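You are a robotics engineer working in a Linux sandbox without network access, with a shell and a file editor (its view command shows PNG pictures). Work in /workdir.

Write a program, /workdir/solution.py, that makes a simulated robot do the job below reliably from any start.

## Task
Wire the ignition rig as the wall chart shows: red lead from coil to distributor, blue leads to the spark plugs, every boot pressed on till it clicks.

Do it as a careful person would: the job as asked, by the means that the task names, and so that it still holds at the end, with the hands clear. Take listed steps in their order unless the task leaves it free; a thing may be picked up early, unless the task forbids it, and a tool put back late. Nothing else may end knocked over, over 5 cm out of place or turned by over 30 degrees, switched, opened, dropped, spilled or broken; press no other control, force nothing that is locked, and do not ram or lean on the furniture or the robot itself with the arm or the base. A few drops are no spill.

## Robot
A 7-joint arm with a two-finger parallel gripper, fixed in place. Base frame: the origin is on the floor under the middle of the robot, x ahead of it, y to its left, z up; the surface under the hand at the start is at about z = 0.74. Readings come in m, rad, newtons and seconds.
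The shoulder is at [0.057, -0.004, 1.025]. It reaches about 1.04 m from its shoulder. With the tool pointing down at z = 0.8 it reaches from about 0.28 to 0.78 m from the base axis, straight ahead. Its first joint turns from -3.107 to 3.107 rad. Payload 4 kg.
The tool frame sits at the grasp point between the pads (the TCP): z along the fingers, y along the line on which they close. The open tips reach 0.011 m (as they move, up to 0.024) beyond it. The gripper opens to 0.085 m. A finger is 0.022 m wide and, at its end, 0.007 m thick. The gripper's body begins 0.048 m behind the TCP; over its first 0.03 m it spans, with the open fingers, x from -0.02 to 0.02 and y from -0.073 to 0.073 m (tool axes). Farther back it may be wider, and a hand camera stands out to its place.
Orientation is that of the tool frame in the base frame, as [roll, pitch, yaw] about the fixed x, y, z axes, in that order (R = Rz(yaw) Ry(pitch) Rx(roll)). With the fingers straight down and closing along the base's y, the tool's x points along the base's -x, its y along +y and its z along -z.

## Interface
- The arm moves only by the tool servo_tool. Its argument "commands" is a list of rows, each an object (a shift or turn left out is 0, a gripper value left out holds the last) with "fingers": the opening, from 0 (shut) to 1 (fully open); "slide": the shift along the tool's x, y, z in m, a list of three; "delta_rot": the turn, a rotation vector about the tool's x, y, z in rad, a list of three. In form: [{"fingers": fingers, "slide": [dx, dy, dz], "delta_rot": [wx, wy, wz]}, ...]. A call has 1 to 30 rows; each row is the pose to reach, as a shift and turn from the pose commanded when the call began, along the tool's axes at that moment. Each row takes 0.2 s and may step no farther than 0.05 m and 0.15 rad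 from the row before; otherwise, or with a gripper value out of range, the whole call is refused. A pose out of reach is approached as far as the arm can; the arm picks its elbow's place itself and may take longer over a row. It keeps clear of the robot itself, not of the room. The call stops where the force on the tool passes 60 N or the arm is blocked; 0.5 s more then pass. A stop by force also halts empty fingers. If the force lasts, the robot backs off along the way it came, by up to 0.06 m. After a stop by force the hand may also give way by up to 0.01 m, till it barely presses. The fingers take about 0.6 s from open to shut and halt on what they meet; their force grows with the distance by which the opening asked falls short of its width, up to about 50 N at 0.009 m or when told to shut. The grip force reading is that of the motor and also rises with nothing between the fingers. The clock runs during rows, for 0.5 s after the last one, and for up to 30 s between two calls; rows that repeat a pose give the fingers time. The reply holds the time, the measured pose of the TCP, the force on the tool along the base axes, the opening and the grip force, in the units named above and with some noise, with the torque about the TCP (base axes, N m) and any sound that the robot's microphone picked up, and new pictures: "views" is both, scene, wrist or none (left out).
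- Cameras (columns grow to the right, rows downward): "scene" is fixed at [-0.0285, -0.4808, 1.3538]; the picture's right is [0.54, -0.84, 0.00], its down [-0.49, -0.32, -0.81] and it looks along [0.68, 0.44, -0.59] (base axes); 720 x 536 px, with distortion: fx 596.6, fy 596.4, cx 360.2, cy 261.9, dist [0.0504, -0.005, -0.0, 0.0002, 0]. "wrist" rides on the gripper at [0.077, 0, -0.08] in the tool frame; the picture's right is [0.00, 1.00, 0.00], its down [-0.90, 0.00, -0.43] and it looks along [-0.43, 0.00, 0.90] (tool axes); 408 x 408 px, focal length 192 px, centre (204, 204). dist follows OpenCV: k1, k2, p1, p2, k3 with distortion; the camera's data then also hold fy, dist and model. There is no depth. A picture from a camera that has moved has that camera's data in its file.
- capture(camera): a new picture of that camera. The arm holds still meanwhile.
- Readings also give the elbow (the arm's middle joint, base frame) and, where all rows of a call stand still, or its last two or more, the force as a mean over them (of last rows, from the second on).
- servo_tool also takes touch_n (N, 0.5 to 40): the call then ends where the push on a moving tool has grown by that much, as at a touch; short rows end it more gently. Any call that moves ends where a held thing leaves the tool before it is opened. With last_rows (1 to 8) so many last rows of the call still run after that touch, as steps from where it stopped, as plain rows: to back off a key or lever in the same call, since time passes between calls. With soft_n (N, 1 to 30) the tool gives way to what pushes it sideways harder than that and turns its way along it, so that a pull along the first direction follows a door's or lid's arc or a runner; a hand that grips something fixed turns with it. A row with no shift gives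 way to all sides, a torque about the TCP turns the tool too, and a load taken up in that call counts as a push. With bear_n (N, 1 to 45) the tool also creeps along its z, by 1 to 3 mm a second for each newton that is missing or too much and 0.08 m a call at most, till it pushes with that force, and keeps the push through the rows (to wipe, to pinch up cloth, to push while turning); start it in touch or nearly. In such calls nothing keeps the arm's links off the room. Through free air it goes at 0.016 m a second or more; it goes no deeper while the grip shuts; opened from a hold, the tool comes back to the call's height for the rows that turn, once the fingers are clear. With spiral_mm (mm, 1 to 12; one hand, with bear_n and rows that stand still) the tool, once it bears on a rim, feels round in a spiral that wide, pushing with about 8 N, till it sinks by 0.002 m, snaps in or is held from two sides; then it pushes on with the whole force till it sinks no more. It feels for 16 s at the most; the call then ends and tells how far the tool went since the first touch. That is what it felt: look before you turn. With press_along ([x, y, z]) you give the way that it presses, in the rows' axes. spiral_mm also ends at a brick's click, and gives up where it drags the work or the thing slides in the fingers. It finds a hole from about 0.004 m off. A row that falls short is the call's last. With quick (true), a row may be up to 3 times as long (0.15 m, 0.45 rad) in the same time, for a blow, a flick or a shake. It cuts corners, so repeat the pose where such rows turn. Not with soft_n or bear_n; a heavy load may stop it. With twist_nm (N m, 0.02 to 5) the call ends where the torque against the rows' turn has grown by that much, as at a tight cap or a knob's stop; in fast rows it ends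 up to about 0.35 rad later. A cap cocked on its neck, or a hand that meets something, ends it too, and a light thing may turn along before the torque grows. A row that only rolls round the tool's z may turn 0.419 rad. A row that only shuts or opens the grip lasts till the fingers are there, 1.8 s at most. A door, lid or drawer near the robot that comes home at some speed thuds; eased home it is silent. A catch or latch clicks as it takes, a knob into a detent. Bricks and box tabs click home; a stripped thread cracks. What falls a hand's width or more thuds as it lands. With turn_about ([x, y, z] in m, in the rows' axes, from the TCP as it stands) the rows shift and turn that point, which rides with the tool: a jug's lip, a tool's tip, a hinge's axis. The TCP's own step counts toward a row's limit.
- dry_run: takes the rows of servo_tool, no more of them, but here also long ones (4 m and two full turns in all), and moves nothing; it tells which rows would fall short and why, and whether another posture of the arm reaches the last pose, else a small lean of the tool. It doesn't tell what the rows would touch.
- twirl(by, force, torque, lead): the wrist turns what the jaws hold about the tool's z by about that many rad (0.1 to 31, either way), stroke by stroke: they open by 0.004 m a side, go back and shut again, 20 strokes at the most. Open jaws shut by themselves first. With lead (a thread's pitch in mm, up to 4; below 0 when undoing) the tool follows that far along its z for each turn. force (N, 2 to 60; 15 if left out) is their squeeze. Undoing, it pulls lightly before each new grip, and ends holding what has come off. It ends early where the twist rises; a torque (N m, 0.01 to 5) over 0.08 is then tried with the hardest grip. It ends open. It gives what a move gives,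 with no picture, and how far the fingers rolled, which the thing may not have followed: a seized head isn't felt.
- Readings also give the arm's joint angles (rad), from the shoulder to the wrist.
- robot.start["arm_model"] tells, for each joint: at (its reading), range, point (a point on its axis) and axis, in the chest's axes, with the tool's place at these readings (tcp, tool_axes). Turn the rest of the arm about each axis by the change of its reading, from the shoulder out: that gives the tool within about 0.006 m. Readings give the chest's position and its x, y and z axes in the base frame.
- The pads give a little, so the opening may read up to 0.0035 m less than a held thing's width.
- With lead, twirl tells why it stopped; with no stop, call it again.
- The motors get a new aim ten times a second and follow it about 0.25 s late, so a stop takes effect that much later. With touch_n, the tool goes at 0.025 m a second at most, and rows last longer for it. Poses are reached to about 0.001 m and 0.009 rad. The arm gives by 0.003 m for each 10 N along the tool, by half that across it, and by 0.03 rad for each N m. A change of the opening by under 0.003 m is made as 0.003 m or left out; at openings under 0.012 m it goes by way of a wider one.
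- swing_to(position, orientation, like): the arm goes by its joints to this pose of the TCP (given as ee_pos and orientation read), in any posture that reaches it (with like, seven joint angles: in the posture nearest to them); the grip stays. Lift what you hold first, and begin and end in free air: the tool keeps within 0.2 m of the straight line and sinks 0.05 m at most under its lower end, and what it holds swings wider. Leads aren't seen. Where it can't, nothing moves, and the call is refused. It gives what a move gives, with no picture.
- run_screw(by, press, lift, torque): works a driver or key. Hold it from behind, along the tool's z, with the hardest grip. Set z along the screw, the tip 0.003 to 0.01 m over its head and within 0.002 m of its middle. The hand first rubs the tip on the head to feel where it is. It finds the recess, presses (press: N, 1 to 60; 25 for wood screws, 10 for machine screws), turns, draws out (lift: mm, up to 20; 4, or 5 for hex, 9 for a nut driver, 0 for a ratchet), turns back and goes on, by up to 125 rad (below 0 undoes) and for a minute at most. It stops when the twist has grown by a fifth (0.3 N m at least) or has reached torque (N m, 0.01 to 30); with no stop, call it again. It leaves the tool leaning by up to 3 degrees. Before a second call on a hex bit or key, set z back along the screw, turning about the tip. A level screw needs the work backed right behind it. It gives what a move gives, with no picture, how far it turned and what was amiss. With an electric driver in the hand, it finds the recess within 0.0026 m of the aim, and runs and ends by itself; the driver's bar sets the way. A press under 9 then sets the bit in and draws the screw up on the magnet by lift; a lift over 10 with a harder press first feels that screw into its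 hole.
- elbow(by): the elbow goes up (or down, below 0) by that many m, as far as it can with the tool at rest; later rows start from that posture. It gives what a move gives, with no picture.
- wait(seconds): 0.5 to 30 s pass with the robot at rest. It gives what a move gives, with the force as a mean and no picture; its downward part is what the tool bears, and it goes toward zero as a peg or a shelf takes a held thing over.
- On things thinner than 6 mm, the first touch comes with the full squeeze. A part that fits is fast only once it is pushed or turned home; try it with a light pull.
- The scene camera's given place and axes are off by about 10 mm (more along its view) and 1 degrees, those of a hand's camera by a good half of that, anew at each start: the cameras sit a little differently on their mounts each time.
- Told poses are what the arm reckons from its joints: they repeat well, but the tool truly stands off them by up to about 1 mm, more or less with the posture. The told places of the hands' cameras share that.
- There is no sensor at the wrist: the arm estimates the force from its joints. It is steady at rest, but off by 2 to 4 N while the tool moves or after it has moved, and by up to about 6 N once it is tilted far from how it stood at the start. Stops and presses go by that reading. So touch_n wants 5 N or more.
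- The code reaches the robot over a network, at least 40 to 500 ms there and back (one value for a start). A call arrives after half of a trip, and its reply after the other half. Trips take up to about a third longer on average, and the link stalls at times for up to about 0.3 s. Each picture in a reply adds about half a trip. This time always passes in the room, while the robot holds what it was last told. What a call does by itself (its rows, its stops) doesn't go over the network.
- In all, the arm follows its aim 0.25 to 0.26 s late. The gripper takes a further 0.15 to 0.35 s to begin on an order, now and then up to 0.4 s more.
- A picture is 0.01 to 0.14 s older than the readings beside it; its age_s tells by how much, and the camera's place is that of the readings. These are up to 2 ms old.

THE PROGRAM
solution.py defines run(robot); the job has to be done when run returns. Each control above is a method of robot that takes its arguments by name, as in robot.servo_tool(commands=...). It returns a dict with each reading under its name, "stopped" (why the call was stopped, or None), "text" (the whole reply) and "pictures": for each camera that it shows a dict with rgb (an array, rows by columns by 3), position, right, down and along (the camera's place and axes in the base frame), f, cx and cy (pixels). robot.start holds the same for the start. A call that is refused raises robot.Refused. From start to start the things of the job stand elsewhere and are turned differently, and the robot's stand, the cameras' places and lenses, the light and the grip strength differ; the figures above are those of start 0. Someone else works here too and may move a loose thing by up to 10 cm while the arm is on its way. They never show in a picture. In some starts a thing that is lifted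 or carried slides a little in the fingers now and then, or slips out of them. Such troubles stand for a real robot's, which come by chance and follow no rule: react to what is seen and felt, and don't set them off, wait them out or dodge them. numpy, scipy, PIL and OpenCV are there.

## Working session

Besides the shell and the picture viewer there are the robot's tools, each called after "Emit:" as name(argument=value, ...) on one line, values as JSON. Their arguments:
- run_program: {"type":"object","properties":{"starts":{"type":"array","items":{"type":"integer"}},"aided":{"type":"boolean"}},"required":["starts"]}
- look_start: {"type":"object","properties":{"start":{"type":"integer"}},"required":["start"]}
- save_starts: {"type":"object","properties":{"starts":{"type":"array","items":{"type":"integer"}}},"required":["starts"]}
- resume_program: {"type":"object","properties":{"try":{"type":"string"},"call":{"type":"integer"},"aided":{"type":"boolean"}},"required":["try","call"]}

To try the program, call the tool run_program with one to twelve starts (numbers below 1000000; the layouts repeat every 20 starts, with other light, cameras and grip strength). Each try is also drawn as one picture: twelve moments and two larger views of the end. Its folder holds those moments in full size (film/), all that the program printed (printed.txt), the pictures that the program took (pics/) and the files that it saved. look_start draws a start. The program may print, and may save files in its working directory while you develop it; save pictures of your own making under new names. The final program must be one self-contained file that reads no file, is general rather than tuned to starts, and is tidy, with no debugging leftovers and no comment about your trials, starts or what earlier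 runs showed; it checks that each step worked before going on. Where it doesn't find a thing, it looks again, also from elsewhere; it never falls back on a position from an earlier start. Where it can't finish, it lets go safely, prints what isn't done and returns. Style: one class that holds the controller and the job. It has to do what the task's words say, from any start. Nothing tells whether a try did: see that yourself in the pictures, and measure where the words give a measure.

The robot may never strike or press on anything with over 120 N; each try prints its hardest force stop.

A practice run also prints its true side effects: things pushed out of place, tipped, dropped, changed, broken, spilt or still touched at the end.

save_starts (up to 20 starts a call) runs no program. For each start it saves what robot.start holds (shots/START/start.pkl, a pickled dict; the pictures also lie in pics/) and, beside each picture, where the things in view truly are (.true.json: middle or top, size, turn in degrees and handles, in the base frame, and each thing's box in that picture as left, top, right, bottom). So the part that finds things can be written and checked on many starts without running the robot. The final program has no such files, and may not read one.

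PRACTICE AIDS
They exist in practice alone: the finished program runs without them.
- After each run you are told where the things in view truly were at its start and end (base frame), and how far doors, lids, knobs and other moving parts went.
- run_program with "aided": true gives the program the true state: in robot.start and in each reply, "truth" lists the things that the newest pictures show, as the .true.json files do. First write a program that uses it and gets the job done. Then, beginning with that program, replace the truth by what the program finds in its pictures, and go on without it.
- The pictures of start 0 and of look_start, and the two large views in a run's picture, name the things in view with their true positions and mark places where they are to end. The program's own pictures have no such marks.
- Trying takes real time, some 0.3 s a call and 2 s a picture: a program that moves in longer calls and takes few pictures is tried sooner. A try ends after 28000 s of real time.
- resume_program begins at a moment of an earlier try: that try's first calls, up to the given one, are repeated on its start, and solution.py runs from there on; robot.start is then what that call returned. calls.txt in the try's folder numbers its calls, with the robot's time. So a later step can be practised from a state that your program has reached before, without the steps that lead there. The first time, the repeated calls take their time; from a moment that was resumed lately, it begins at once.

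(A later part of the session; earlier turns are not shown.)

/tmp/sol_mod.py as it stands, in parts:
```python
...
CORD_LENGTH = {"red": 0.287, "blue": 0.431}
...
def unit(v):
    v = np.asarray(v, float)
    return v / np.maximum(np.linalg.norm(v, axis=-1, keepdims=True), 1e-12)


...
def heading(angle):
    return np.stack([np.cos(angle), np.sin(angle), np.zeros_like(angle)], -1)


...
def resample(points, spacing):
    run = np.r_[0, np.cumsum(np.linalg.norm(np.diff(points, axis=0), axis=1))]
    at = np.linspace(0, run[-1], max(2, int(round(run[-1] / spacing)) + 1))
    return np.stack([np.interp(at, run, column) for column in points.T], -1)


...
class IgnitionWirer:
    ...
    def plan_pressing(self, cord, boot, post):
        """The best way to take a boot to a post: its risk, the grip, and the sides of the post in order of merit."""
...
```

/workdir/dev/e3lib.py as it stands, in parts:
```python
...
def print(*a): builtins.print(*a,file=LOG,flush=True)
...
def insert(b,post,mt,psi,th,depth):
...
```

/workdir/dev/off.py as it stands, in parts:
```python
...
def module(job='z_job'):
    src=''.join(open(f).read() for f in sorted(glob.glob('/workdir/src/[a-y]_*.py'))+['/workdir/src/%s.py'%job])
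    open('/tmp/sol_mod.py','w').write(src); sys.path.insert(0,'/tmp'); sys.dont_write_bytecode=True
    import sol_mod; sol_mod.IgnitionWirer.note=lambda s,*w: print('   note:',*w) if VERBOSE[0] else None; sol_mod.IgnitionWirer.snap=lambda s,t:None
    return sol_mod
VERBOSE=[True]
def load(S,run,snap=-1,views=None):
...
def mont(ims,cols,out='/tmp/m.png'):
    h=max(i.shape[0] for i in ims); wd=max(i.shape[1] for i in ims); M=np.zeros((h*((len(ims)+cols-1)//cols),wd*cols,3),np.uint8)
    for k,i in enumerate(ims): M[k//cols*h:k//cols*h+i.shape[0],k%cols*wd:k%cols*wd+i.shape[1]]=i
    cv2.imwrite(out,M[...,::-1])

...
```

```bash
cd /workdir && cat src/z_job.py src/debug.py build.sh; cat dev/ed.py dev/sum.py dev/off.py dev/views.py dev/scenes.py
```

```text
    # ------------------------------------------------------------------ the job

    def note(self, *words):
        pass

    def survey(self):
        """Look the bench over until all five leads are seen well, and check the boots that have been pressed on."""
        bench = grid(np.arange(-0.45, 0.5, 0.1), np.arange(-0.06, 0.33, 0.09), [0.75])
        for attempt in range(4):
            if attempt % 2 == 0:
                points = [resample(cord.points, 0.07) for cord in self.cords] + [POSTS[post][None] for post in self.seated]
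                points += [resample(line, 0.03 * len(self.guesses)) for line in self.guesses]
                points += [bench] * (len(self.cords) + bool(self.guesses) < len(WIRING))
                self.views = []
                self.look(np.vstack(points), 6, ranges=(0.26, 0.45), margin=0.05, gap=FULL_GAP)
            else:
                self.look(np.vstack(weak), 2, ranges=(0.18, 0.35), margin=0.04)
            if not self.bench_measured:
                self.measure_bench()
            self.seated = [post for colour, *posts in WIRING for post in posts
                           if post in self.seated and self.still_seated(colour, post)]
            self.find_leads()
            unfinished = [cord for cord in self.cords if not cord.boots[1].post]
            weak = [cord.points[::6] for cord in unfinished if cord.score < (0.4 if cord.boots[0].post else 0.55)]
            weak += [boot.mouth[None] for cord in unfinished for boot in cord.boots if boot.quality < 0.25]
            weak += [bench] * (len(self.cords) < len(WIRING))
            self.snap("survey")
            if not weak:
                return

    def lies_over(self, cord, other):
        """Whether a loose lead lies on top of another."""
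        upper, lower = (np.vstack([resample(lead.points, 0.002)] + [self.boot_core(boot) for boot in lead.boots])
                        for lead in (cord, other))
        gaps = upper[:, None] - lower
        heights = gaps[np.linalg.norm(gaps[..., :2], axis=-1) < 0.005][:, 2]
        return cord is not other and len(heights) > 0 and heights.mean() > 0.001

    def start_lead(self, colour, post):
        """Put the first boot of a free lead on its post, or draw a lead out so that this can be done."""
        loose = [cord for cord in self.cords if not cord.boots[0].post]
        covers = [[other for other in loose if self.lies_over(other, cord)] for cord in loose]
        choices = []
        for cord, over in zip(loose, covers):
            if cord.colour == colour:
                for boot in cord.boots:
                    if boot.length == SHORT:
                        risk = self.plan_pressing(cord, boot, post).risk + 2 * max(0, 0.6 - boot.quality)
                        choices.append((min(risk, 3.0) + 4 * len(over) + 0.01 * min(risk, 50), risk, cord, boot, over))
        if not choices:
            raise Trouble(f"no free {colour} lead was found")
        _, risk, cord, boot, over = min(choices, key=lambda choice: choice[0])
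        self.note("choice", boot.mouth, risk, len(over), [round(c[0], 2) for c in choices])
        if over:
            self.pull_out(min(over, key=lambda lead: sum(self.lies_over(other, lead) for other in loose)))
        elif risk > 3.0 and colour == "blue" and boot.mouth[0] < 0.0 or not np.isfinite(risk):
            self.pull_out(cord)
        else:
            self.connect(cord, boot, post)

    def next_step(self):
        """Do the next thing that the wiring lacks. Tells whether there was one."""
        for colour, *posts in WIRING:
            empty = [post for post in posts if post not in self.seated]
            if len(empty) == 2:
                self.start_lead(colour, empty[0])
            elif empty:
                cord = next(cord for cord in self.cords if cord.boots[0].post in posts)
                self.connect(cord, cord.boots[1], empty[0])
            if empty:
                return True
        return False

    def work(self):
        self.locate_rig()
        troubles = 0
        for _ in range(26):
            try:
                self.survey()
                if not self.next_step():
                    break
            except Trouble as trouble:
                self.note("TROUBLE", trouble)
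                self.snap("trouble")
                troubles += 1
                self.let_go()
                if troubles > 5:
                    break
        self.go_to_rest()
        print("seated", len(self.seated), "troubles", troubles)


def run(robot):
    IgnitionWirer(robot).work()


# ---- development hooks ----
import pickle as _pk, time as _tm, traceback as _tb
np.set_printoptions(suppress=True, precision=4, linewidth=220, legacy="1.25")
_LOG = open('log.txt', 'w'); _SNAP = []; _PICS = []
def _note(self, *w): print('[%d t=%.0f cpu=%.0f]' % (self._n, self.reply['time_s'], _tm.process_time()), *w, file=_LOG, flush=True)
IgnitionWirer.note = _note; IgnitionWirer._n = 0
class _Spy:
    def __init__(s, r): s.r = r; s.start = r.start; s.Refused = r.Refused; s.w = None; s.calls = []
    def __getattr__(s, name):
        def f(**k):
            IgnitionWirer._n += 1
            rep = getattr(s.r, name)(**k)
            for c, p in rep.get('pictures', {}).items(): p['call'] = IgnitionWirer._n; _PICS.append((c, {a: b for a, b in p.items() if a != 'rgb'}))
            s.calls.append((name, {a: b for a, b in k.items() if a != 'commands'}, len(k.get('commands', [])), {a: b for a, b in rep.items() if a not in ('pictures', 'text')}))
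            odd = {a: b for a, b in rep.items() if a == 'heard' or 'reach' in a or (a == 'stopped' and b and 'sank' not in b)}
            if odd and name != 'elbow' and list(odd) != ['heard']: s.w.note('   !', name, odd, rep.get('contact_force'))
            return rep
        return f
def _snap(self, tag):
    import copy
    _SNAP.append(dict(tag=tag, call=self._n, views=[v.picture.get('call', 0) for v in self.views], place=self.place.copy(), mount=self.mount.copy(), front=self.front, wall=self.wall,
        seated=list(self.seated), more=dict(gains=getattr(self,'gains',None), guesses=list(self.guesses)), model=copy.deepcopy((self.cords, self.boots)), gap=self.gap, reply={a: b for a, b in self.reply.items() if a != 'pictures'}))
IgnitionWirer.snap = _snap
def run(robot):
    spy = _Spy(robot); w = spy.w = IgnitionWirer(spy)
    try: w.work()
    except Exception: w.note(_tb.format_exc()); print('CRASH')
    finally:
        w.snap('end')
        _pk.dump(dict(start=robot.start, snaps=_SNAP, pics=_PICS, calls=spy.calls), open('log.pkl', 'wb'))
def _wrap(name):
    f = getattr(IgnitionWirer, name)
    def g(self, *a, **k):
        try: return f(self, *a, **k)
        finally:
            if _SCENE: self.robot.capture(camera='scene'); self.note('scene after', name)
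    setattr(IgnitionWirer, name, g)
_SCENE = True
for _name in ('take', 'carry', 'press_on', 'let_go'): _wrap(_name)
#!/bin/bash
cd /workdir
cat src/[a-y]_*.py src/${1:-z_job}.py src/debug.py > solution.py
python3 -m py_compile solution.py && wc -l solution.py
def sub(name, old, new, count=1):
    p='/workdir/src/%s.py'%name; s=open(p).read()
    assert s.count(old)>=1, (name, old[:60])
    assert count!=1 or s.count(old)==1, ('ambiguous', name, old[:60])
    open(p,'w').write(s.replace(old,new))
def method(name, meth, new):
    """replace a whole method (or top-level function) by new text"""
    import re
    p='/workdir/src/%s.py'%name; s=open(p).read()
    m=re.search(r'(    @staticmethod\n)?^( *)def %s\('%meth, s, re.M); assert m,(name,meth)
    ind=m.group(2); start=m.start(); i=s.index('\n',m.end())
    e=re.compile(r'\n\n+(?= {0,%d}\S)'%len(ind)).search(s,i)
    end=e.start() if e else len(s.rstrip('\n'))
    open(p,'w').write(s[:start]+new.strip('\n')+s[end:])
# sum.py RUN...: one compact line of events per try
import sys,re,glob
for d in [x for a in sys.argv[1:] for x in sorted(glob.glob('/workdir/runs/%s*'%a),key=lambda s:int(s.split('start')[-1]))]:
    out=[]; last=''; ns=0
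    for l in open(d+'/log.txt'):
        m=re.match(r'\[(\d+) t=(\d+) cpu=(\d+)\] +(.*)',l)
        if not m: 
            if re.match(r'\w*Error',l): out.append('CRASH '+l.strip())
            continue
        n,t,c,x=m.groups(); last=(n,t,c)
        if x.startswith('leads'): ns+=1
        elif x.startswith('plan'): risk=x.split('risk ')[1].split()[0]
        elif x.startswith('pressed'):
            g=re.match(r'pressed (.*) (True|False) \[(.*?)\] \[(.*?)\]',x)
            out.append('%s:%s%s(r%s f%.0f)'%(n,g[1].replace('tower ','T').replace('plug ','P').replace('centre tower','C'),'' if g[2]=='True' else ' NOCLICK',risk,float(g[4].split()[2])))
        elif x.startswith('pull out'): out.append(n+':pull')
        elif x.startswith('lift clear'): out.append(n+':LIFT')
        elif x.startswith(('TROUBLE','SWING','seat ','SPECIAL')): out.append(n+':'+x[:70])
        elif x.startswith('UNWIND'): out.append(n+':unw')
        elif x.startswith('!'):
            if 'limit' in x or 'blocked' in x or 'left' in x or 'reach' in x or 'heard' in x: out.append(n+':'+re.sub(r"servo_tool |stopped|[{}']|the ",'',x)[:75])
    print(d.split('/')[-1],last,'surveys',ns,'|',' '.join(out))
# offline helpers: rebuild the controller's state from a run's log
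import numpy as _n; _n.set_printoptions(legacy="1.25")
import sys,pickle,glob,json,numpy as np,cv2,importlib,types,time
np.set_printoptions(suppress=True,precision=4,linewidth=200)
def module(job='z_job'):
    src=''.join(open(f).read() for f in sorted(glob.glob('/workdir/src/[a-y]_*.py'))+['/workdir/src/%s.py'%job])
    open('/tmp/sol_mod.py','w').write(src); sys.path.insert(0,'/tmp'); sys.dont_write_bytecode=True
    import sol_mod; sol_mod.IgnitionWirer.note=lambda s,*w: print('   note:',*w) if VERBOSE[0] else None; sol_mod.IgnitionWirer.snap=lambda s,t:None
    return sol_mod
VERBOSE=[True]
def load(S,run,snap=-1,views=None):
    L=pickle.load(open('/workdir/runs/%s/log.pkl'%run,'rb')); sn=L['snaps'][snap]
    r=types.SimpleNamespace(start=L['start'],Refused=RuntimeError); w=S.IgnitionWirer(r)
    w.reply=sn['reply']; w.mount=sn['mount']; w.set_frame(sn['place']); w.front,w.wall=sn['front'],sn['wall']; w.seated=sn['seated']; w.gap=sn['gap']
    w.cords,w.boots=sn['model']
    for k,v in sn.get('more',{}).items(): setattr(w,k,v)
    fs=sorted(glob.glob('/workdir/runs/%s/pics/*.png'%run),key=lambda f:(int(f.split('/')[-1].split('_')[0]),f))[-len(L['pics']):]
    pics={p['call']:p for c,p in L['pics'] if c=='wrist'}
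    for f,(c,p) in zip(fs,L['pics']):
        p['file']=f
        if c=='wrist' and p['call'] in (views or sn['views']): p['rgb']=cv2.imread(f)[...,::-1].copy()
    w.views=[w.make_view(pics[c]) for c in (views or sn['views']) if c in pics]
    return w,L,pics
def truth(w,layout):
    out={}
    for c in ('scene','wrist'):
        for f in glob.glob('/workdir/shots/%d/pics/*%s*.true.json'%(layout,c)):
            for t in json.load(open(f))['things']: out[json.dumps(t['centre'])+t['name']]=t
    return list(out.values())
def overlay(S,w,v,sc=2,crop=None,extra=()):
    im=cv2.resize(v.picture['rgb'],None,fx=sc,fy=sc,interpolation=cv2.INTER_CUBIC).copy()
    cols=[(255,255,0),(0,255,0),(0,255,255),(255,0,255),(255,255,255),(255,128,0)]
    P=lambda X:np.int32(np.round((S.project(v,X)[0]*sc+(sc-1)/2)*16))
    def boot(b,c):
        ring=S.RING@S.frame(b.axis,[0.3,0.5,0.8]).T
        X=np.vstack([b.mouth-s*b.axis+r*ring for s,r in ((0,0.0095),(b.length-0.006,0.0095),(b.length,0.0055))])
        if S.project(v,X)[1].min()>0.02: cv2.polylines(im,[cv2.convexHull(P(X))],True,c,1,cv2.LINE_AA,4)
    for b in list(w.boots)+list(extra): boot(b,(255,0,0))
    for k,c in enumerate(w.cords):
        ok=S.project(v,c.points)[1]>0.02
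        cv2.polylines(im,[P(c.points[ok])],False,cols[k%6],1,cv2.LINE_AA,4)
        for b in c.boots: boot(b,cols[k%6])
    cv2.putText(im,str(v.picture.get('call')),(3,14),0,0.5,(255,255,0),1)
    return im if crop is None else im[crop[1]*sc:crop[3]*sc,crop[0]*sc:crop[2]*sc]
def mont(ims,cols,out='/tmp/m.png'):
    h=max(i.shape[0] for i in ims); wd=max(i.shape[1] for i in ims); M=np.zeros((h*((len(ims)+cols-1)//cols),wd*cols,3),np.uint8)
    for k,i in enumerate(ims): M[k//cols*h:k//cols*h+i.shape[0],k%cols*wd:k%cols*wd+i.shape[1]]=i
    cv2.imwrite(out,M[...,::-1])

def snap_at(run,call):
    L=pickle.load(open('/workdir/runs/%s/log.pkl'%run,'rb'))
    return min(range(len(L['snaps'])),key=lambda i:abs(L['snaps'][i]['call']-call))
# views.py RUN CALL [first count scale]: overlays of the snapshot nearest to a call
import sys; sys.path.insert(0,'/workdir/dev')
from off import *
S=module(); run=sys.argv[1]; k=snap_at(run,int(sys.argv[2]))
a,n,sc=(list(map(int,sys.argv[3:]))+[0,9,1][len(sys.argv)-3:])
w,L,pics=load(S,run,k); print(L['snaps'][k]['tag'],L['snaps'][k]['call'],len(w.views))
mont([overlay(S,w,v,sc) for v in w.views[a:][:n]],3 if sc==1 else 2)
# scenes.py RUN CALL0 CALL1 [scale] [cam]: pictures taken between two calls
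import sys; sys.path.insert(0,'/workdir/dev')
from off import *
run=sys.argv[1]; a,b=int(sys.argv[2]),int(sys.argv[3]); sc=float(sys.argv[4]) if len(sys.argv)>4 else 0.6; cam=sys.argv[5] if len(sys.argv)>5 else 'scene'
L=pickle.load(open('/workdir/runs/%s/log.pkl'%run,'rb'))
fs=sorted(glob.glob('/workdir/runs/%s/pics/*.png'%run),key=lambda f:(int(f.split('/')[-1].split('_')[0]),f))[-len(L['pics']):]
ims=[]
for f,(c,p) in zip(fs,L['pics']):
    if c==cam and a<=p['call']<=b:
        im=cv2.resize(cv2.imread(f)[...,::-1],None,fx=sc,fy=sc,interpolation=cv2.INTER_AREA).copy(); cv2.putText(im,str(p['call']),(3,14),0,0.5,(255,255,0),1); ims.append(im)
mont(ims,max(1,min(len(ims),1300//ims[0].shape[1])))
```

```bash
cd /workdir && ls dev shots | head -80; ls runs; ls /tmp/*.png | head -30; cat shots/15/pics/*scene*.true.json | head -c 3000
```

```text
dev:
ba.pkl
ba.py
base.py
base2.py
cam.py
coarse.npy
coarse.py
e1.py
e2.py
e3.py
e3lib.py
e4.py
ed.py
fake.py
kin.py
lib.py
m2.py
meas.py
mont.py
off.py
scenes.py
sum.py
t_leads.py
views.py
zoom.py

shots:
0
1
10
11
12
13
14
15
16
17
18
19
2
3
4
5
6
7
8
9
002_start0
003_start0
003_start1
003_start7
004_start1
005_start1
006_start0
006_start1
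006_start2
006_start4
006_start5
006_start6
007_start10
007_start11
007_start13
007_start16
007_start18
007_start3
007_start7
007_start9
008_start3
008_start9
009_start3
009_start9
010_start3
011_start3
012_start3
013_start1
013_start11
013_start13
013_start18
013_start2
013_start3
/tmp/a.png
/tmp/b.png
/tmp/m.png
/tmp/m0.png
/tmp/m1.png
/tmp/m2.png
/tmp/m3.png
/tmp/m4.png
/tmp/z.png
{"time_s": 0.0, "things": [{"name": "red ignition lead", "centre": [0.427, -0.582, 0.745], "corners": [[0.568, -0.577, 0.749], [0.568, -0.577, 0.749], [0.286, -0.583, 0.749], [0.286, -0.583, 0.749]], "top_z": 0.749, "box": [367, 218, 465, 297]}, {"name": "red lead short boot", "centre": [0.581, -0.577, 0.749], "size": [0.019, 0.019, 0.028], "yaw": -89.0, "tilt": 90, "foot_top_z": [0.736, 0.761], "box": [356, 208, 370, 222]}, {"name": "red lead short boot", "centre": [0.273, -0.583, 0.749], "size": [0.019, 0.019, 0.028], "yaw": -89.0, "tilt": 90, "foot_top_z": [0.736, 0.761], "box": [463, 294, 481, 311]}, {"name": "blue ignition lead", "centre": [0.421, -0.394, 0.745], "corners": [[0.632, -0.387, 0.749], [0.632, -0.387, 0.749], [0.21, -0.396, 0.749], [0.21, -0.396, 0.749]], "top_z": 0.749, "box": [266, 233, 404, 373]}, {"name": "blue lead short boot", "centre": [0.645, -0.387, 0.749], "size": [0.019, 0.019, 0.028], "yaw": -89.0, "tilt": 90, "foot_top_z": [0.736, 0.761], "box": [256, 224, 270, 238]}, {"name": "blue lead long boot", "centre": [0.188, -0.396, 0.749], "size": [0.019, 0.019, 0.046], "yaw": -89.0, "tilt": 90, "foot_top_z": [0.736, 0.761], "box": [402, 369, 429, 397]}, {"name": "blue ignition lead", "centre": [0.218, -0.452, 0.745], "corners": [[0.429, -0.44, 0.749], [0.429, -0.44, 0.749], [0.007, -0.459, 0.749], [0.007, -0.459, 0.749]], "top_z": 0.749, "box": [347, 281, 537, 451]},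 {"name": "blue lead short boot", "centre": [0.442, -0.44, 0.749], "size": [0.019, 0.019, 0.028], "yaw": -88.0, "tilt": 90, "foot_top_z": [0.736, 0.761], "box": [336, 269, 351, 285]}, {"name": "blue lead long boot", "centre": [-0.015, -0.46, 0.749], "size": [0.019, 0.019, 0.046], "yaw": -87.0, "tilt": 90, "foot_top_z": [0.736, 0.761], "box": [534, 447, 570, 480]}, {"name": "blue ignition lead", "centre": [0.36, -0.52, 0.745], "corners": [[0.56, -0.454, 0.749], [0.56, -0.454, 0.749], [0.16, -0.586, 0.749], [0.16, -0.586, 0.749]], "top_z": 0.749, "box": [315, 240, 521, 342]}, {"name": "blue lead short boot", "centre": [0.573, -0.451, 0.749], "size": [0.019, 0.019, 0.028], "yaw": -77.0, "tilt": 90, "foot_top_z": [0.736, 0.761], "box": [303, 231, 319, 245]}, {"name": "blue lead long boot", "centre": [0.139, -0.592, 0.749], "size": [0.019, 0.019, 0.046], "yaw": -74.0, "tilt": 90, "foot_top_z": [0.736, 0.761], "box": [519, 337, 551, 360]}, {"name": "blue ignition lead", "centre": [0.361, -0.547, 0.749], "corners": [[0.571, -0.53, 0.749], [0.571, -0.53, 0.749], [0.15, -0.543, 0.749], [0.15, -0.543, 0.749]], "top_z": 0.755, "box": [346, 224, 505, 357]}, {"name": "blue lead short boot", "centre": [0.584, -0.527, 0.749], "size": [0.019, 0.019, 0.028], "yaw": 102.0, "tilt": 90, "foot_top_z": [0.736, 0.761], "box": [334, 216, 349, 229]}, {"name": "blue lead long boot", "centre": [0.128, -0.54, 0.749], "size": [0.019, 0.019, 0.046], "yaw": -99.0, "tilt": 90, "foot_top_z": [0.736, 0.761], "box": [502, 353, 529, 381]}]}
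```

View /workdir/start0/pics/000_scene.png

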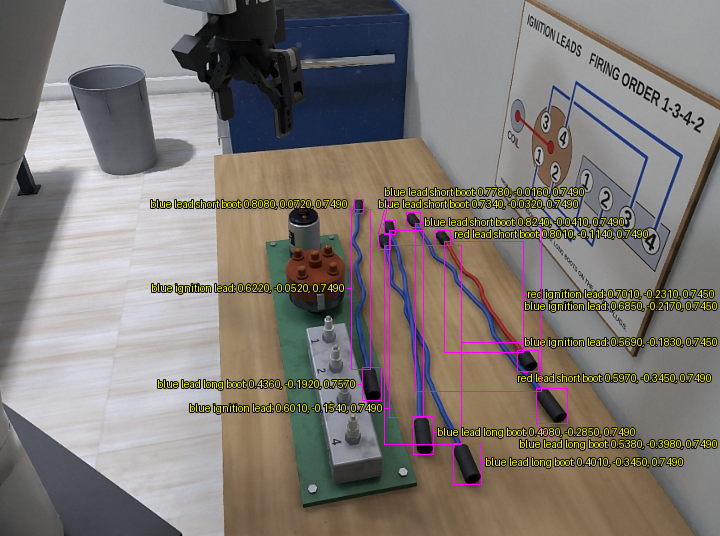

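```bash
cd /workdir && ls -t /tmp/*.py | head; python3 - <<'E'
import json,glob
d=json.load(open(glob.glob('/workdir/shots/15/pics/*wrist*.true.json')[0]))
print([t['name'] for t in d['things']])
import numpy as np
print(np.load('dev/coarse.npy').round(3))
E
cat runs/013_start2/printed.txt | head -20; ls runs/013_start2
```

```text
/tmp/sol_mod.py
/tmp/t8.py
/tmp/t7.py
/tmp/t6.py
/tmp/t5.py
/tmp/t4.py
/tmp/t2.py
/tmp/t3.py
/tmp/st.py
['red ignition lead', 'red lead short boot', 'red lead short boot', 'blue ignition lead', 'blue lead short boot', 'blue lead long boot', 'blue ignition lead', 'blue lead short boot', 'blue lead long boot', 'blue ignition lead', 'blue lead short boot', 'blue lead long boot', 'blue ignition lead', 'blue lead short boot', 'blue lead long boot']
[[ 1.536e+03  4.850e-01 -9.000e-02  3.910e+00]
 [ 1.899e+03  3.500e-01 -3.300e-01  3.142e+00]
 [ 1.593e+03  4.450e-01 -1.000e-01  3.910e+00]
 [ 1.679e+03  4.800e-01 -7.000e-02  3.944e+00]
 [ 1.594e+03  3.250e-01 -3.450e-01  3.142e+00]
 [ 1.512e+03  2.950e-01 -3.600e-01  3.142e+00]
 [ 1.807e+03  5.100e-01 -7.000e-02  3.944e+00]
 [ 1.685e+03  3.350e-01  2.800e-01  4.712e+00]
 [ 1.735e+03  3.400e-01  3.850e-01  4.712e+00]
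 [ 1.823e+03  6.050e-01 -4.000e-02  3.910e+00]
 [ 1.610e+03  5.050e-01 -9.000e-02  3.944e+00]
 [ 1.670e+03  3.450e-01  2.850e-01  4.712e+00]
 [ 1.764e+03  5.350e-01 -4.500e-02  3.910e+00]
 [ 1.780e+03  5.700e-01 -8.000e-02  3.944e+00]
 [ 1.720e+03  5.550e-01 -1.500e-02  3.944e+00]
 [ 1.734e+03  3.400e-01 -2.850e-01  3.176e+00]
 [ 1.738e+03  5.300e-01 -1.000e-01  3.910e+00]
 [ 1.872e+03  5.300e-01 -1.500e-02  3.910e+00]
 [ 1.695e+03  5.950e-01 -2.500e-02  3.944e+00]
 [ 1.548e+03  5.450e-01 -1.000e-01  3.944e+00]]
seated 0 troubles 6
calls.txt
film
film.png
log.pkl
log.txt
pics
printed.txt
solution.py
```

View /tmp/m.png

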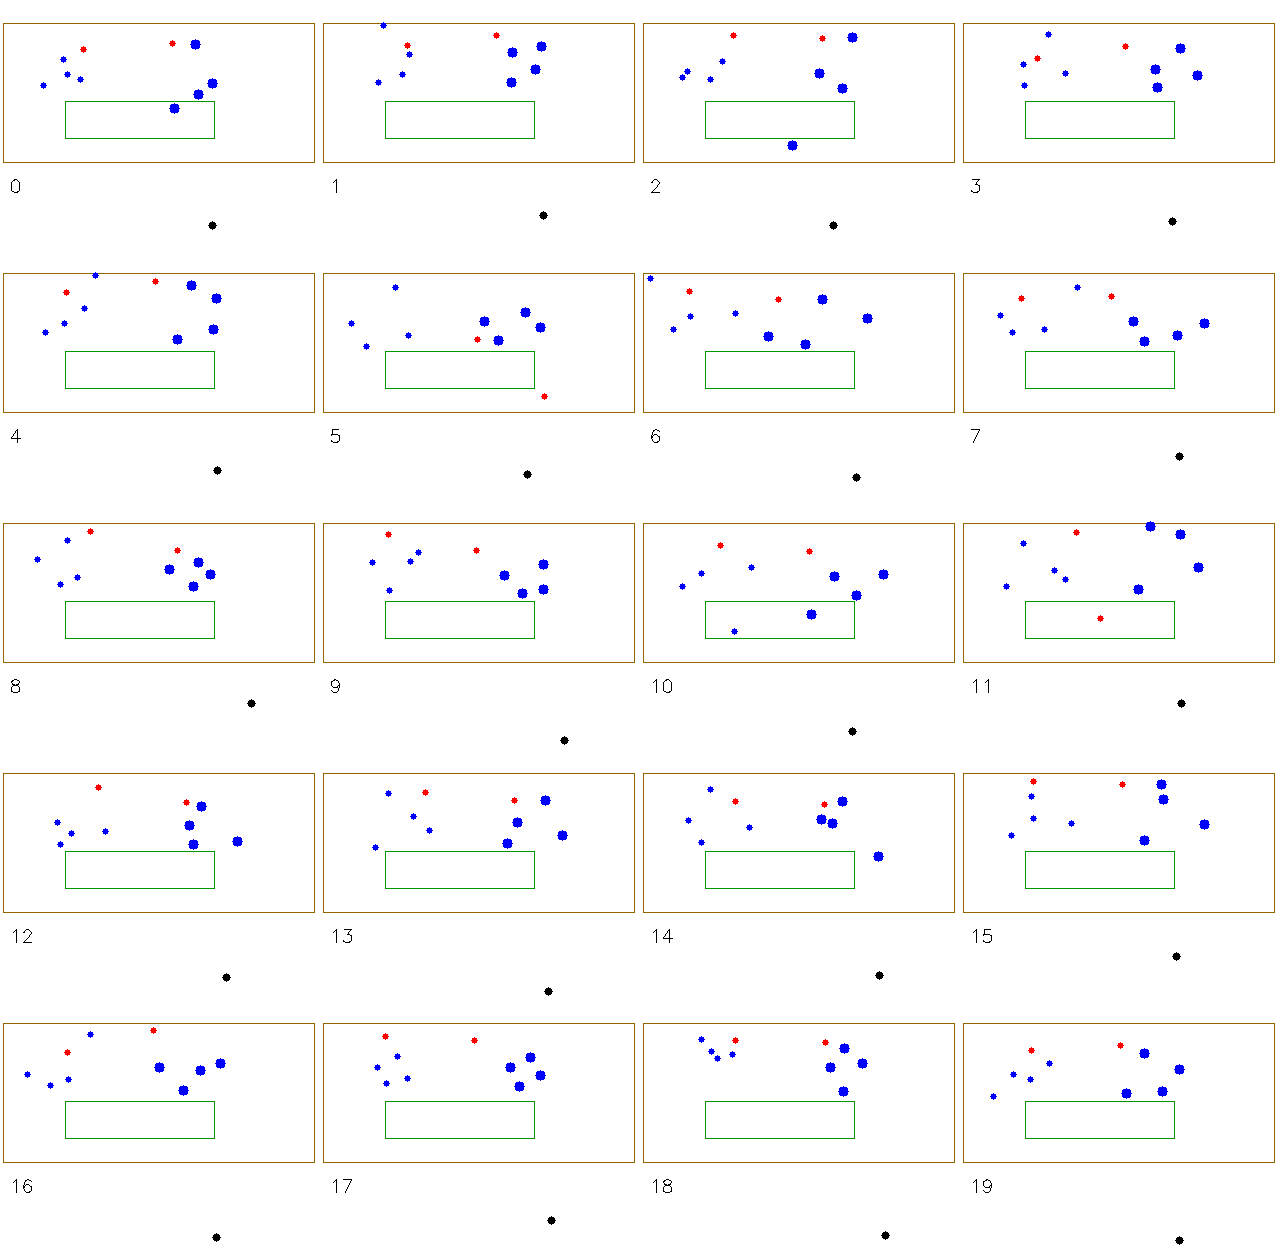

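```bash
cd /workdir && cat > /tmp/d1.py <<'E'
import sys; sys.path.insert(0,'/workdir/dev')
from off import *
S=module(); VERBOSE[0]=False
def full(c):
    a,b=c.boots
    return np.vstack([a.mouth,c.points,b.mouth])
def drag(line,goal,links):
    line=S.resample(line,np.linalg.norm(np.diff(line,axis=0),axis=1).sum()/links)[:,:2].copy()
    L=np.linalg.norm(np.diff(line,axis=0),axis=1); s=line[0].copy()
    for t in np.linspace(0,1,41)[1:]:
        line[0]=s+t*(goal-s)
        for i in range(1,len(line)): line[i]=line[i-1]+L[i-1]*S.unit(line[i]-line[i-1])
    return line
ims=[]
for run in ('009_start9','009_start3','013_start1','013_start11','013_start2','013_start13','013_start18'):
    L=pickle.load(open('/workdir/runs/%s/log.pkl'%run,'rb')); sn=L['snaps']; n=0
    for k,s in enumerate(sn):
        if s['tag']=='pull' and n<3:
            nxt=[t for t in sn[k+1:] if t['tag']=='survey']
            if not nxt: continue
            j=k+1
            while j+1<len(sn) and sn[j+1]['tag']=='survey': j+=1
            A,B=s['model'][0],sn[j]['model'][0]
            d=[min(np.linalg.norm(a.points.mean(0)-b.points.mean(0)) for b in B) for a in A]; e=[min(np.linalg.norm(a.points.mean(0)-b.points.mean(0)) for a in A) for b in B]
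            if max(d)<0.02: continue
            n+=1
            a,b=A[np.argmax(d)],B[np.argmax(e)]
            la,lb=full(a),full(b)
            if la[0,0]<la[-1,0]: la=la[::-1]
            if lb[0,0]<lb[-1,0]: lb=lb[::-1]
            print(run,s['call'],la[0,:2],la[-1,:2],'->',lb[0,:2],lb[-1,:2],[ (n_,(drag(la,lb[0,:2],n_)[-1]-lb[-1,:2]).round(3).tolist()) for n_ in (1,2,4,8)])
            im=np.full((270,620,3),255,np.uint8); P=lambda X:np.int32(np.c_[(X[:,0]+0.63)*500,(0.35-X[:,1])*500])
            cv2.rectangle(im,*map(tuple,P(np.array([[-.257,.065],[.257,-.065]])).tolist()),(0,160,0)); cv2.rectangle(im,*map(tuple,P(np.array([[-.63,.334],[.6,-.148]])).tolist()),(160,100,0))
            for c in B: cv2.polylines(im,[P(full(c))],False,(255,0,0) if c.colour=='red' else (0,0,255),2)
            for c in A: cv2.polylines(im,[P(full(c))],False,(160,160,160),1)
            cv2.polylines(im,[P(la)],False,(0,0,0),2); cv2.polylines(im,[P(drag(la,lb[0,:2],4))],False,(0,200,200),1)
            cv2.putText(im,run+' %d'%s['call'],(3,262),0,0.5,(0,0,0),1); ims.append(im)
mont(ims,2)
E
python3 /tmp/d1.py
```

```text
009_start9 28 [0.0529 0.2416] [-0.2758  0.3041] -> [0.5595 0.1698] [0.228 0.22 ] [(1, [0.001, 0.0]), (2, [0.001, -0.001]), (4, [0.0, -0.002]), (8, [-0.001, -0.003])]
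009_start9 327 [0.2934 0.1984] [-0.1997  0.2079] -> [0.5602 0.2113] [0.0665 0.2061] [(1, [0.0, 0.001]), (2, [0.0, 0.001]), (4, [-0.001, -0.002]), (8, [-0.001, -0.001])]
009_start9 450 [0.1608 0.1585] [-0.3298  0.2041] -> [0.5603 0.1512] [0.0671 0.1758] [(1, [0.001, 0.001]), (2, [0.001, 0.0]), (4, [-0.0, -0.004]), (8, [-0.0, -0.005])]
013_start1 31 [0.1939 0.2096] [-0.2912  0.3091] -> [0.559  0.1497] [0.0797 0.2694] [(1, [-0.008, -0.03]), (2, [-0.01, -0.037]), (4, [-0.011, -0.041]), (8, [-0.011, -0.043])]
013_start1 87 [0.3271 0.2281] [-0.1658  0.2215] -> [0.5618 0.2501] [0.0658 0.2306] [(1, [0.004, -0.002]), (2, [0.001, 0.005]), (4, [0.001, 0.006]), (8, [0.001, 0.01])]
013_start1 121 [0.5602 0.1473] [0.0795 0.2674] -> [0.5592 0.0894] [0.0992 0.267 ] [(1, [-0.004, -0.005]), (2, [-0.005, -0.004]), (4, [-0.002, -0.006]), (8, [0.005, -0.009])]
```

View /tmp/m.png

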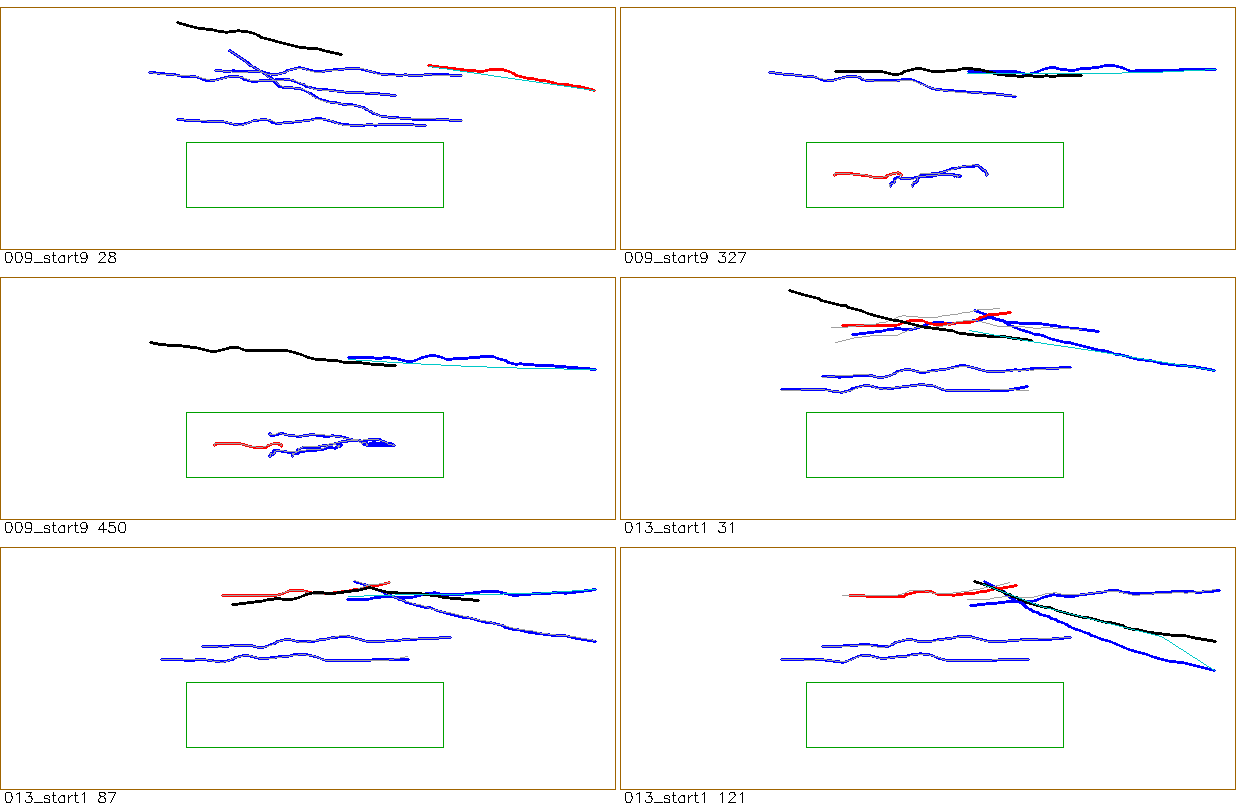

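```bash
cd /workdir && cat > /tmp/d2.py <<'E'
import sys; sys.path.insert(0,'/workdir/dev')
from off import *
S=module(); VERBOSE[0]=False
R=S.Record
def fake(colour,mouth,yaw):
    ax=S.heading(np.array(yaw)); m=np.r_[mouth,0.7495]; L=S.CORD_LENGTH[colour]; fl=S.SHORT if colour=='red' else S.LONG
    a=R(mouth=m,axis=ax,length=S.SHORT,post=None,quality=1.); b=R(mouth=m-(L+S.SHORT+fl)*ax,axis=-ax,length=fl,post=None,quality=1.)
    pts=m-np.linspace(S.SHORT,S.SHORT+L,50)[:,None]*ax; pts[5:-5,2]=0.7445
    return R(colour=colour,points=pts,boots=[a,b],score=1.)
for run in ('009_start9','013_start11'):
    L=pickle.load(open('/workdir/runs/%s/log.pkl'%run,'rb'))
    for k,s in enumerate(L['snaps']):
        if s['tag'] in ('take coil','take tower 1','take tower 3','take tower 4'):
            w,_,_=load(S,run,k,views=[-1]); post=s['tag'][5:]
            keep=[c for c in w.cords if c.boots[0].post]
            print(run,post,'shoulder',w.shoulder.round(2)); 
            for yaw in ((np.pi,0.) if post=='coil' else (np.pi,)):
              for y in (0.28,0.26,0.23,0.16,0.10):
                row=[]
                for x in (-0.35,-0.25,-0.15,-0.05,0.05,0.15,0.3):
                    c=fake('red' if post=='coil' else 'blue',[x,y],yaw); w.cords=keep+[c]; w.boots=[b for q in w.cords for b in q.boots]
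                    row.append(w.plan_pressing(c,c.boots[0],post).risk)
                print('  ',round(yaw),y,np.round(row,1))
E
time python3 /tmp/d2.py 2>&1 | grep -v Warn
```

```text
009_start9 coil shoulder [ 0.34 -0.4   1.03]
   3 0.28 [inf inf inf inf inf inf inf]
   3 0.26 [inf 2.1 1.4 1.4 1.4 1.4 1.4]
   3 0.23 [inf 0.9 0.7 0.6 0.7 0.7 0.7]
   3 0.16 [0.9 0.7 0.7 0.7 0.7 0.7 0.7]
   3 0.1 [0.7 0.7 1.  0.7 0.7 0.7 0.7]
   0 0.28 [inf inf inf inf inf inf inf]
   0 0.26 [inf inf inf inf 2.7 1.7 1.8]
   0 0.23 [inf inf inf inf 1.8 1.2 1. ]
   0 0.16 [inf inf inf 1.8 1.3 0.9 1. ]
   0 0.1 [inf inf inf 3.  1.  0.9 1.1]
009_start9 tower 1 shoulder [ 0.34 -0.4   1.03]
   3 0.28 [inf inf inf inf inf inf inf]
   3 0.26 [inf 2.1 1.4 1.4 1.4 1.4 1.4]
   3 0.23 [inf 1.1 0.7 0.6 0.6 0.7 0.7]
   3 0.16 [2.1 0.9 0.6 0.6 0.7 0.7 0.7]
   3 0.1 [1.1 1.  0.8 0.7 0.7 0.7 0.7]
009_start9 tower 3 shoulder [ 0.34 -0.4   1.03]
   3 0.28 [inf inf inf inf inf inf inf]
   3 0.26 [inf 4.9 4.  3.8 3.6 3.5 3.3]
   3 0.23 [inf 3.9 3.2 3.  2.8 2.7 2.6]
   3 0.16 [5.6 3.5 2.8 2.6 2.5 2.4 2.3]
   3 0.1 [5.4 4.  inf 2.3 2.2 2.1 2.1]
009_start9 tower 4 shoulder [ 0.34 -0.4   1.03]
   3 0.28 [inf inf inf inf inf inf inf]
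   3 0.26 [inf 4.9 3.2 3.  2.5 2.3 2. ]
   3 0.23 [inf 3.2 2.4 1.8 1.5 1.3 1.1]
   3 0.16 [5.  2.5 1.6 1.3 1.  1.  1. ]
   3 0.1 [3.1 1.7 1.3 1.  1.  1.  1. ]
013_start11 coil shoulder [ 0.29 -0.29  1.02]
   3 0.28 [inf inf inf inf inf inf inf]
   3 0.26 [1.4 1.4 1.4 1.4 1.4 1.4 1.4]
   3 0.23 [0.6 0.6 0.6 0.6 0.7 0.7 0.7]
   3 0.16 [0.6 0.6 0.7 0.7 0.7 0.7 0.7]
   3 0.1 [0.6 0.7 1.  0.7 0.7 0.7 0.7]
   0 0.28 [inf inf inf inf inf inf inf]
   0 0.26 [inf inf 2.6 1.7 1.6 1.7 1.8]
   0 0.23 [inf inf 1.7 1.3 0.8 0.9 1. ]
   0 0.16 [inf inf 1.2 0.9 0.8 0.9 1. ]
   0 0.1 [inf 1.7 1.3 1.2 0.8 0.9 1.1]
013_start11 tower 1 shoulder [ 0.29 -0.29  1.02]
   3 0.28 [inf inf inf inf inf inf inf]
   3 0.26 [1.4 1.4 1.4 1.4 1.4 1.4 1.4]
   3 0.23 [0.6 0.6 0.6 0.6 0.6 0.6 0.6]
   3 0.16 [0.6 0.6 0.6 0.6 0.6 0.6 0.7]
   3 0.1 [0.6 0.7 0.8 0.7 0.7 0.7 0.7]
013_start11 tower 3 shoulder [ 0.29 -0.29  1.02]
   3 0.28 [inf inf inf inf inf inf inf]
   3 0.26 [3.1 2.6 2.4 2.1 2.  2.  2. ]
   3 0.23 [2.  1.6 1.4 1.2 1.2 1.2 1.2]
   3 0.16 [1.6 1.3 1.2 1.2 1.2 1.1 1.1]
   3 0.1 [1.3 1.3 2.1 1.1 1.1 1.1 1.1]
013_start11 tower 4 shoulder [ 0.29 -0.29  1.02]
   3 0.28 [inf inf inf inf inf inf inf]
   3 0.26 [2.1 2.7 2.3 2.2 2.  1.9 1.8]
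   3 0.23 [1.5 1.7 1.4 1.3 1.1 1.  1. ]
   3 0.16 [1.8 1.4 1.2 1.  1.  0.9 0.9]
   3 0.1 [1.5 1.  1.2 0.9 0.9 0.9 0.9]
real	1m13.132s
user	1m2.368s
sys	0m1.283s
```

```bash
cd /workdir && python3 dev/sum.py 009 013 | cut -c1-700; grep -n "lift clear" -A12 runs/013_start2/log.txt | cut -c1-220 | head -40; sed -n '/def segment/,/def silhouette/p' src/d_leads.py | sed -n 12,24p
```

```text
23:[30 t=66 cpu=19] lift clear [0.1685 0.2831 0.749 ] index 4 risk 4.918813516128147 4.818957028507268 depth 0.002 by [ 0.0415 -0.1231  0.005 ] 0.0
24-[30 t=66 cpu=20]    route 1.08 0.0 1.0 [-0.2  0.9  0.3  1.6  1.   0.9  0.2] [-0.9  0.8 -0.4  1.6  0.6  0.5  1. ] top 0.83
25-[34 t=73 cpu=20]    ! servo_tool {'stopped': "stopped in row 4: the force on the tool changed by as much as was asked; the commanded pose now lies on the row's line, as far along as the tool got"} [-1.7, 0.3, 3.0]
26-[34 t=74 cpu=20] at boot [-0.5 -1.2  5.6] [ 1.  -1.4  3. ] [-0.9  0.9 -0.4  1.5  0.6  0.4  1. ]
27-[35 t=74 cpu=20] scene after take
28-[35 t=74 cpu=20] TROUBLE something is under the fingers
29-[38 t=77 cpu=20] scene after let_go
30-[38 t=77 cpu=21]    route 1.22 0.0 1.0 [-0.9  0.8 -0.4  1.6  0.6  0.5  1. ] [-1.5  0.9 -1.   1.7  0.6  0.7  2. ] top 0.84
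31-[42 t=85 cpu=21]    route 1.21 0.0 1.0 [-1.2  0.7 -0.4  1.7 -0.2  0.6  2.7] [-1.2  0.8 -0.4  1.3 -0.2  1.2  2.7] top 0.94
32-[44 t=87 cpu=22]    route 1.47 0.0 1.0 [-1.2  0.8 -0.4  1.3 -0.3  1.2  2.7] [-0.7  0.6  0.1  1.4 -0.5  1.2  0.6] top 0.95
33-[46 t=92 cpu=22]    route 1.23 0.0 1.0 [-0.7  0.6  0.1  1.4 -0.5  1.2  0.6] [ 0.1  0.6  0.4  1.5  0.1  1.1 -0.5] top 0.95
34-[48 t=96 cpu=23]    route 1.23 0.0 1.0 [ 0.1  0.6  0.4  1.5  0.1  1.1 -0.5] [ 0.   0.8  0.3  0.9  0.   1.6 -0. ] top 0.98
35-[50 t=98 cpu=23]    route 1.16 0.0 1.0 [ 0.   0.8  0.2  0.9  0.   1.5 -0. ] [ 0.3  1.   0.4  0.9  0.1  1.4 -0.5] top 0.98
--
115:[163 t=412 cpu=148] lift clear [0.1682 0.2834 0.749 ] index 4 risk 4.6484831827386195 4.547599890679146 depth 0.002 by [ 0.0418 -0.1234  0.005 ] 0.0
116-[163 t=412 cpu=148]    route 1.27 0.0 1.0 [-1.1  0.9 -0.4  1.5  0.3  0.8 -0.3] [-1.2  0.9 -0.7  1.6  0.9  0.6  0.9] top 0.82
117-[168 t=421 cpu=149]    ! servo_tool {'stopped': "stopped in row 4: the force on the tool changed by as much as was asked; the commanded pose now lies on the row's line, as far along as the tool got"} [-0.6, 0.7, 1.8]
118-[168 t=423 cpu=149] at boot [ 0.2 -1.8  4.8] [-0.1 -0.9  1.8] [-0.9  0.9 -0.3  1.5  0.3  0.4  1.3]
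119-[169 t=423 cpu=149] scene after take
120-[169 t=423 cpu=149] TROUBLE something is under the fingers
121-[172 t=425 cpu=149] scene after let_go
122-[172 t=425 cpu=149]    route 1.22 0.0 1.0 [-0.9  0.8 -0.3  1.6  0.3  0.5  1.3] [-1.6  0.7 -0.7  2.1 -0.2  0.2  1.1] top 0.82
123-[176 t=433 cpu=149]    route 1.22 0.0 1.0 [-1.3  0.6 -0.2  2.1 -1.1  0.4  1.9] [-1.3  0.4 -0.2  1.9 -0.7  1.   1.7] top 0.97
124-[178 t=436 cpu=150]    route 1.28 0.0 1.0 [-1.3  0.4 -0.2  1.9 -0.7  0.9  1.7] [-0.5  0.5  0.2  1.7 -0.4  0.8  0.2] top 0.97
125-[180 t=439 cpu=151]    route 1.13 0.0 1.0 [-0.5  0.5  0.2  1.8 -0.4  0.8  0.2] [-0.   0.7  0.4  1.3 -0.1  1.1 -0.4] top 0.91
126-[182 t=442 cpu=151]    route 1.17 0.0 1.0 [-0.   0.7  0.4  1.3 -0.1  1.1 -0.4] [ 0.2  0.6  0.2  1.4  0.   1.  -0.2] top 0.91
127-[184 t=446 cpu=152]    route 1.12 0.0 1.0 [ 0.2  0.6  0.2  1.5  0.1  0.9 -0.2] [-0.   0.7  0.2  1.1  0.1  1.3  0.1] top 0.98
--
136:[191 t=468 cpu=163] lift clear [0.1687 0.2836 0.749 ] index 4 risk 4.715039358265431 4.613944789218094 depth 0.002 by [ 0.0413 -0.1236  0.005 ] 0.0
137-[191 t=468 cpu=163]    route 1.12 0.0 1.0 [-1.2  1.  -0.1  1.3 -0.8  1.2 -0.3] [-0.4  0.8  0.5  1.6 -0.6  0.5 -1.3] top 0.85
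138-[195 t=474 cpu=163]    ! servo_tool {'stopped': "stopped in row 4: the force on the tool changed by as much as was asked; the commanded pose now lies on the row's line, as far along as the tool got"} [-1.2, 0.1, 2.1]
139-[195 t=476 cpu=163] at boot [ 0.8 -2.   5.6] [ 0.8 -0.9  2.1] [-0.4  0.9  0.4  1.6 -0.6  0.5 -1.2]
140-[196 t=476 cpu=163] scene after take
141-[196 t=476 cpu=163] TROUBLE something is under the fingers
142-[199 t=478 cpu=163] scene after let_go
143-[199 t=478 cpu=164]    route 1.25 0.0 1.0 [-0.4  0.8  0.5  1.6 -0.6  0.5 -1.3] [-0.2  0.7  0.6  1.2 -0.4  1.4 -1.7] top 0.96
144-[203 t=484 cpu=164]    route 1.2 0.0 1.0 [-0.2  0.7  0.5  1.2 -0.3  1.4 -1.7] [-0.6  0.7  0.5  1.2 -0.5  1.5 -1.6] top 1.0
145-[205 t=486 cpu=165]    route 1.32 0.0 1.0 [-0.6  0.7  0.5  1.2 -0.5  1.5 -1.6] [ 0.3  0.5  0.7  1.7 -0.1  0.9 -2.3] top 1.0
146-[208 t=490 cpu=165]    route 1.37 0.0 1.0 [ 0.2  0.4  0.5  1.7  0.   0.9 -2.4] [-0.   0.9  0.1  0.9  0.2  1.5 -1. ] top 0.95
147-[210 t=495 cpu=166]    route 1.25 0.0 1.0 [-0.   0.9  0.1  0.9  0.2  1.6 -1. ] [ 0.1  0.8 -0.1  0.9  0.4  1.5 -0.6] top 1.0
        lower = (grey & (value < 0.72) | (value < 0.25)).astype(np.uint8)
        lower[:2 * CLEAR_ROWS - 40] = 0
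        labels = cv2.connectedComponents(cv2.morphologyEx(lower, cv2.MORPH_OPEN, np.ones((5, 5))))[1]
        hand = np.isin(labels, labels[-1][labels[-1] > 0])
        free = cv2.dilate(hand.astype(np.uint8), np.ones((15, 15))) == 0
        rig = self.silhouette(view, [(radius + 0.002) * RING[:, None] + [(x, y, BOXES[0][3]), (x, y, top)]
                                     for x, y, radius, top in DRUMS])
        left, right, half, top = BOXES[1]
        block = self.silhouette(view, [grid((left, right), (-half, half), (BOXES[0][3], top))])
        rays = np.c_[(grid(*[np.arange(204) * 2.0] * 2)[:, ::-1] - view.centre) / view.f, np.ones(204 ** 2)] @ view.axes
        ground = view.position + rays * (BENCH_TOP - view.position[2]) / np.minimum(rays[:, 2:], -1e-3)
        on_bench = (abs(ground[:, 0]) < BENCH_END + 0.01) & (ground[:, 1] > self.front) & (ground[:, 1] < self.wall + 0.1)
        on_bench = cv2.resize(on_bench.astype(np.uint8).reshape(204, 204), value.shape) > 0Traceback (most recent call last):
  File "/workdir/dev/sum.py", line 15, in <module>
    out.append('%s:%s%s(r%s f%.0f)'%(n,g[1].replace('tower ','T').replace('plug ','P').replace('centre tower','C'),'' if g[2]=='True' else ' NOCLICK',risk,float(g[4].split()[2])))
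                                       ~^^^
TypeError: 'NoneType' object is not subscriptable
```

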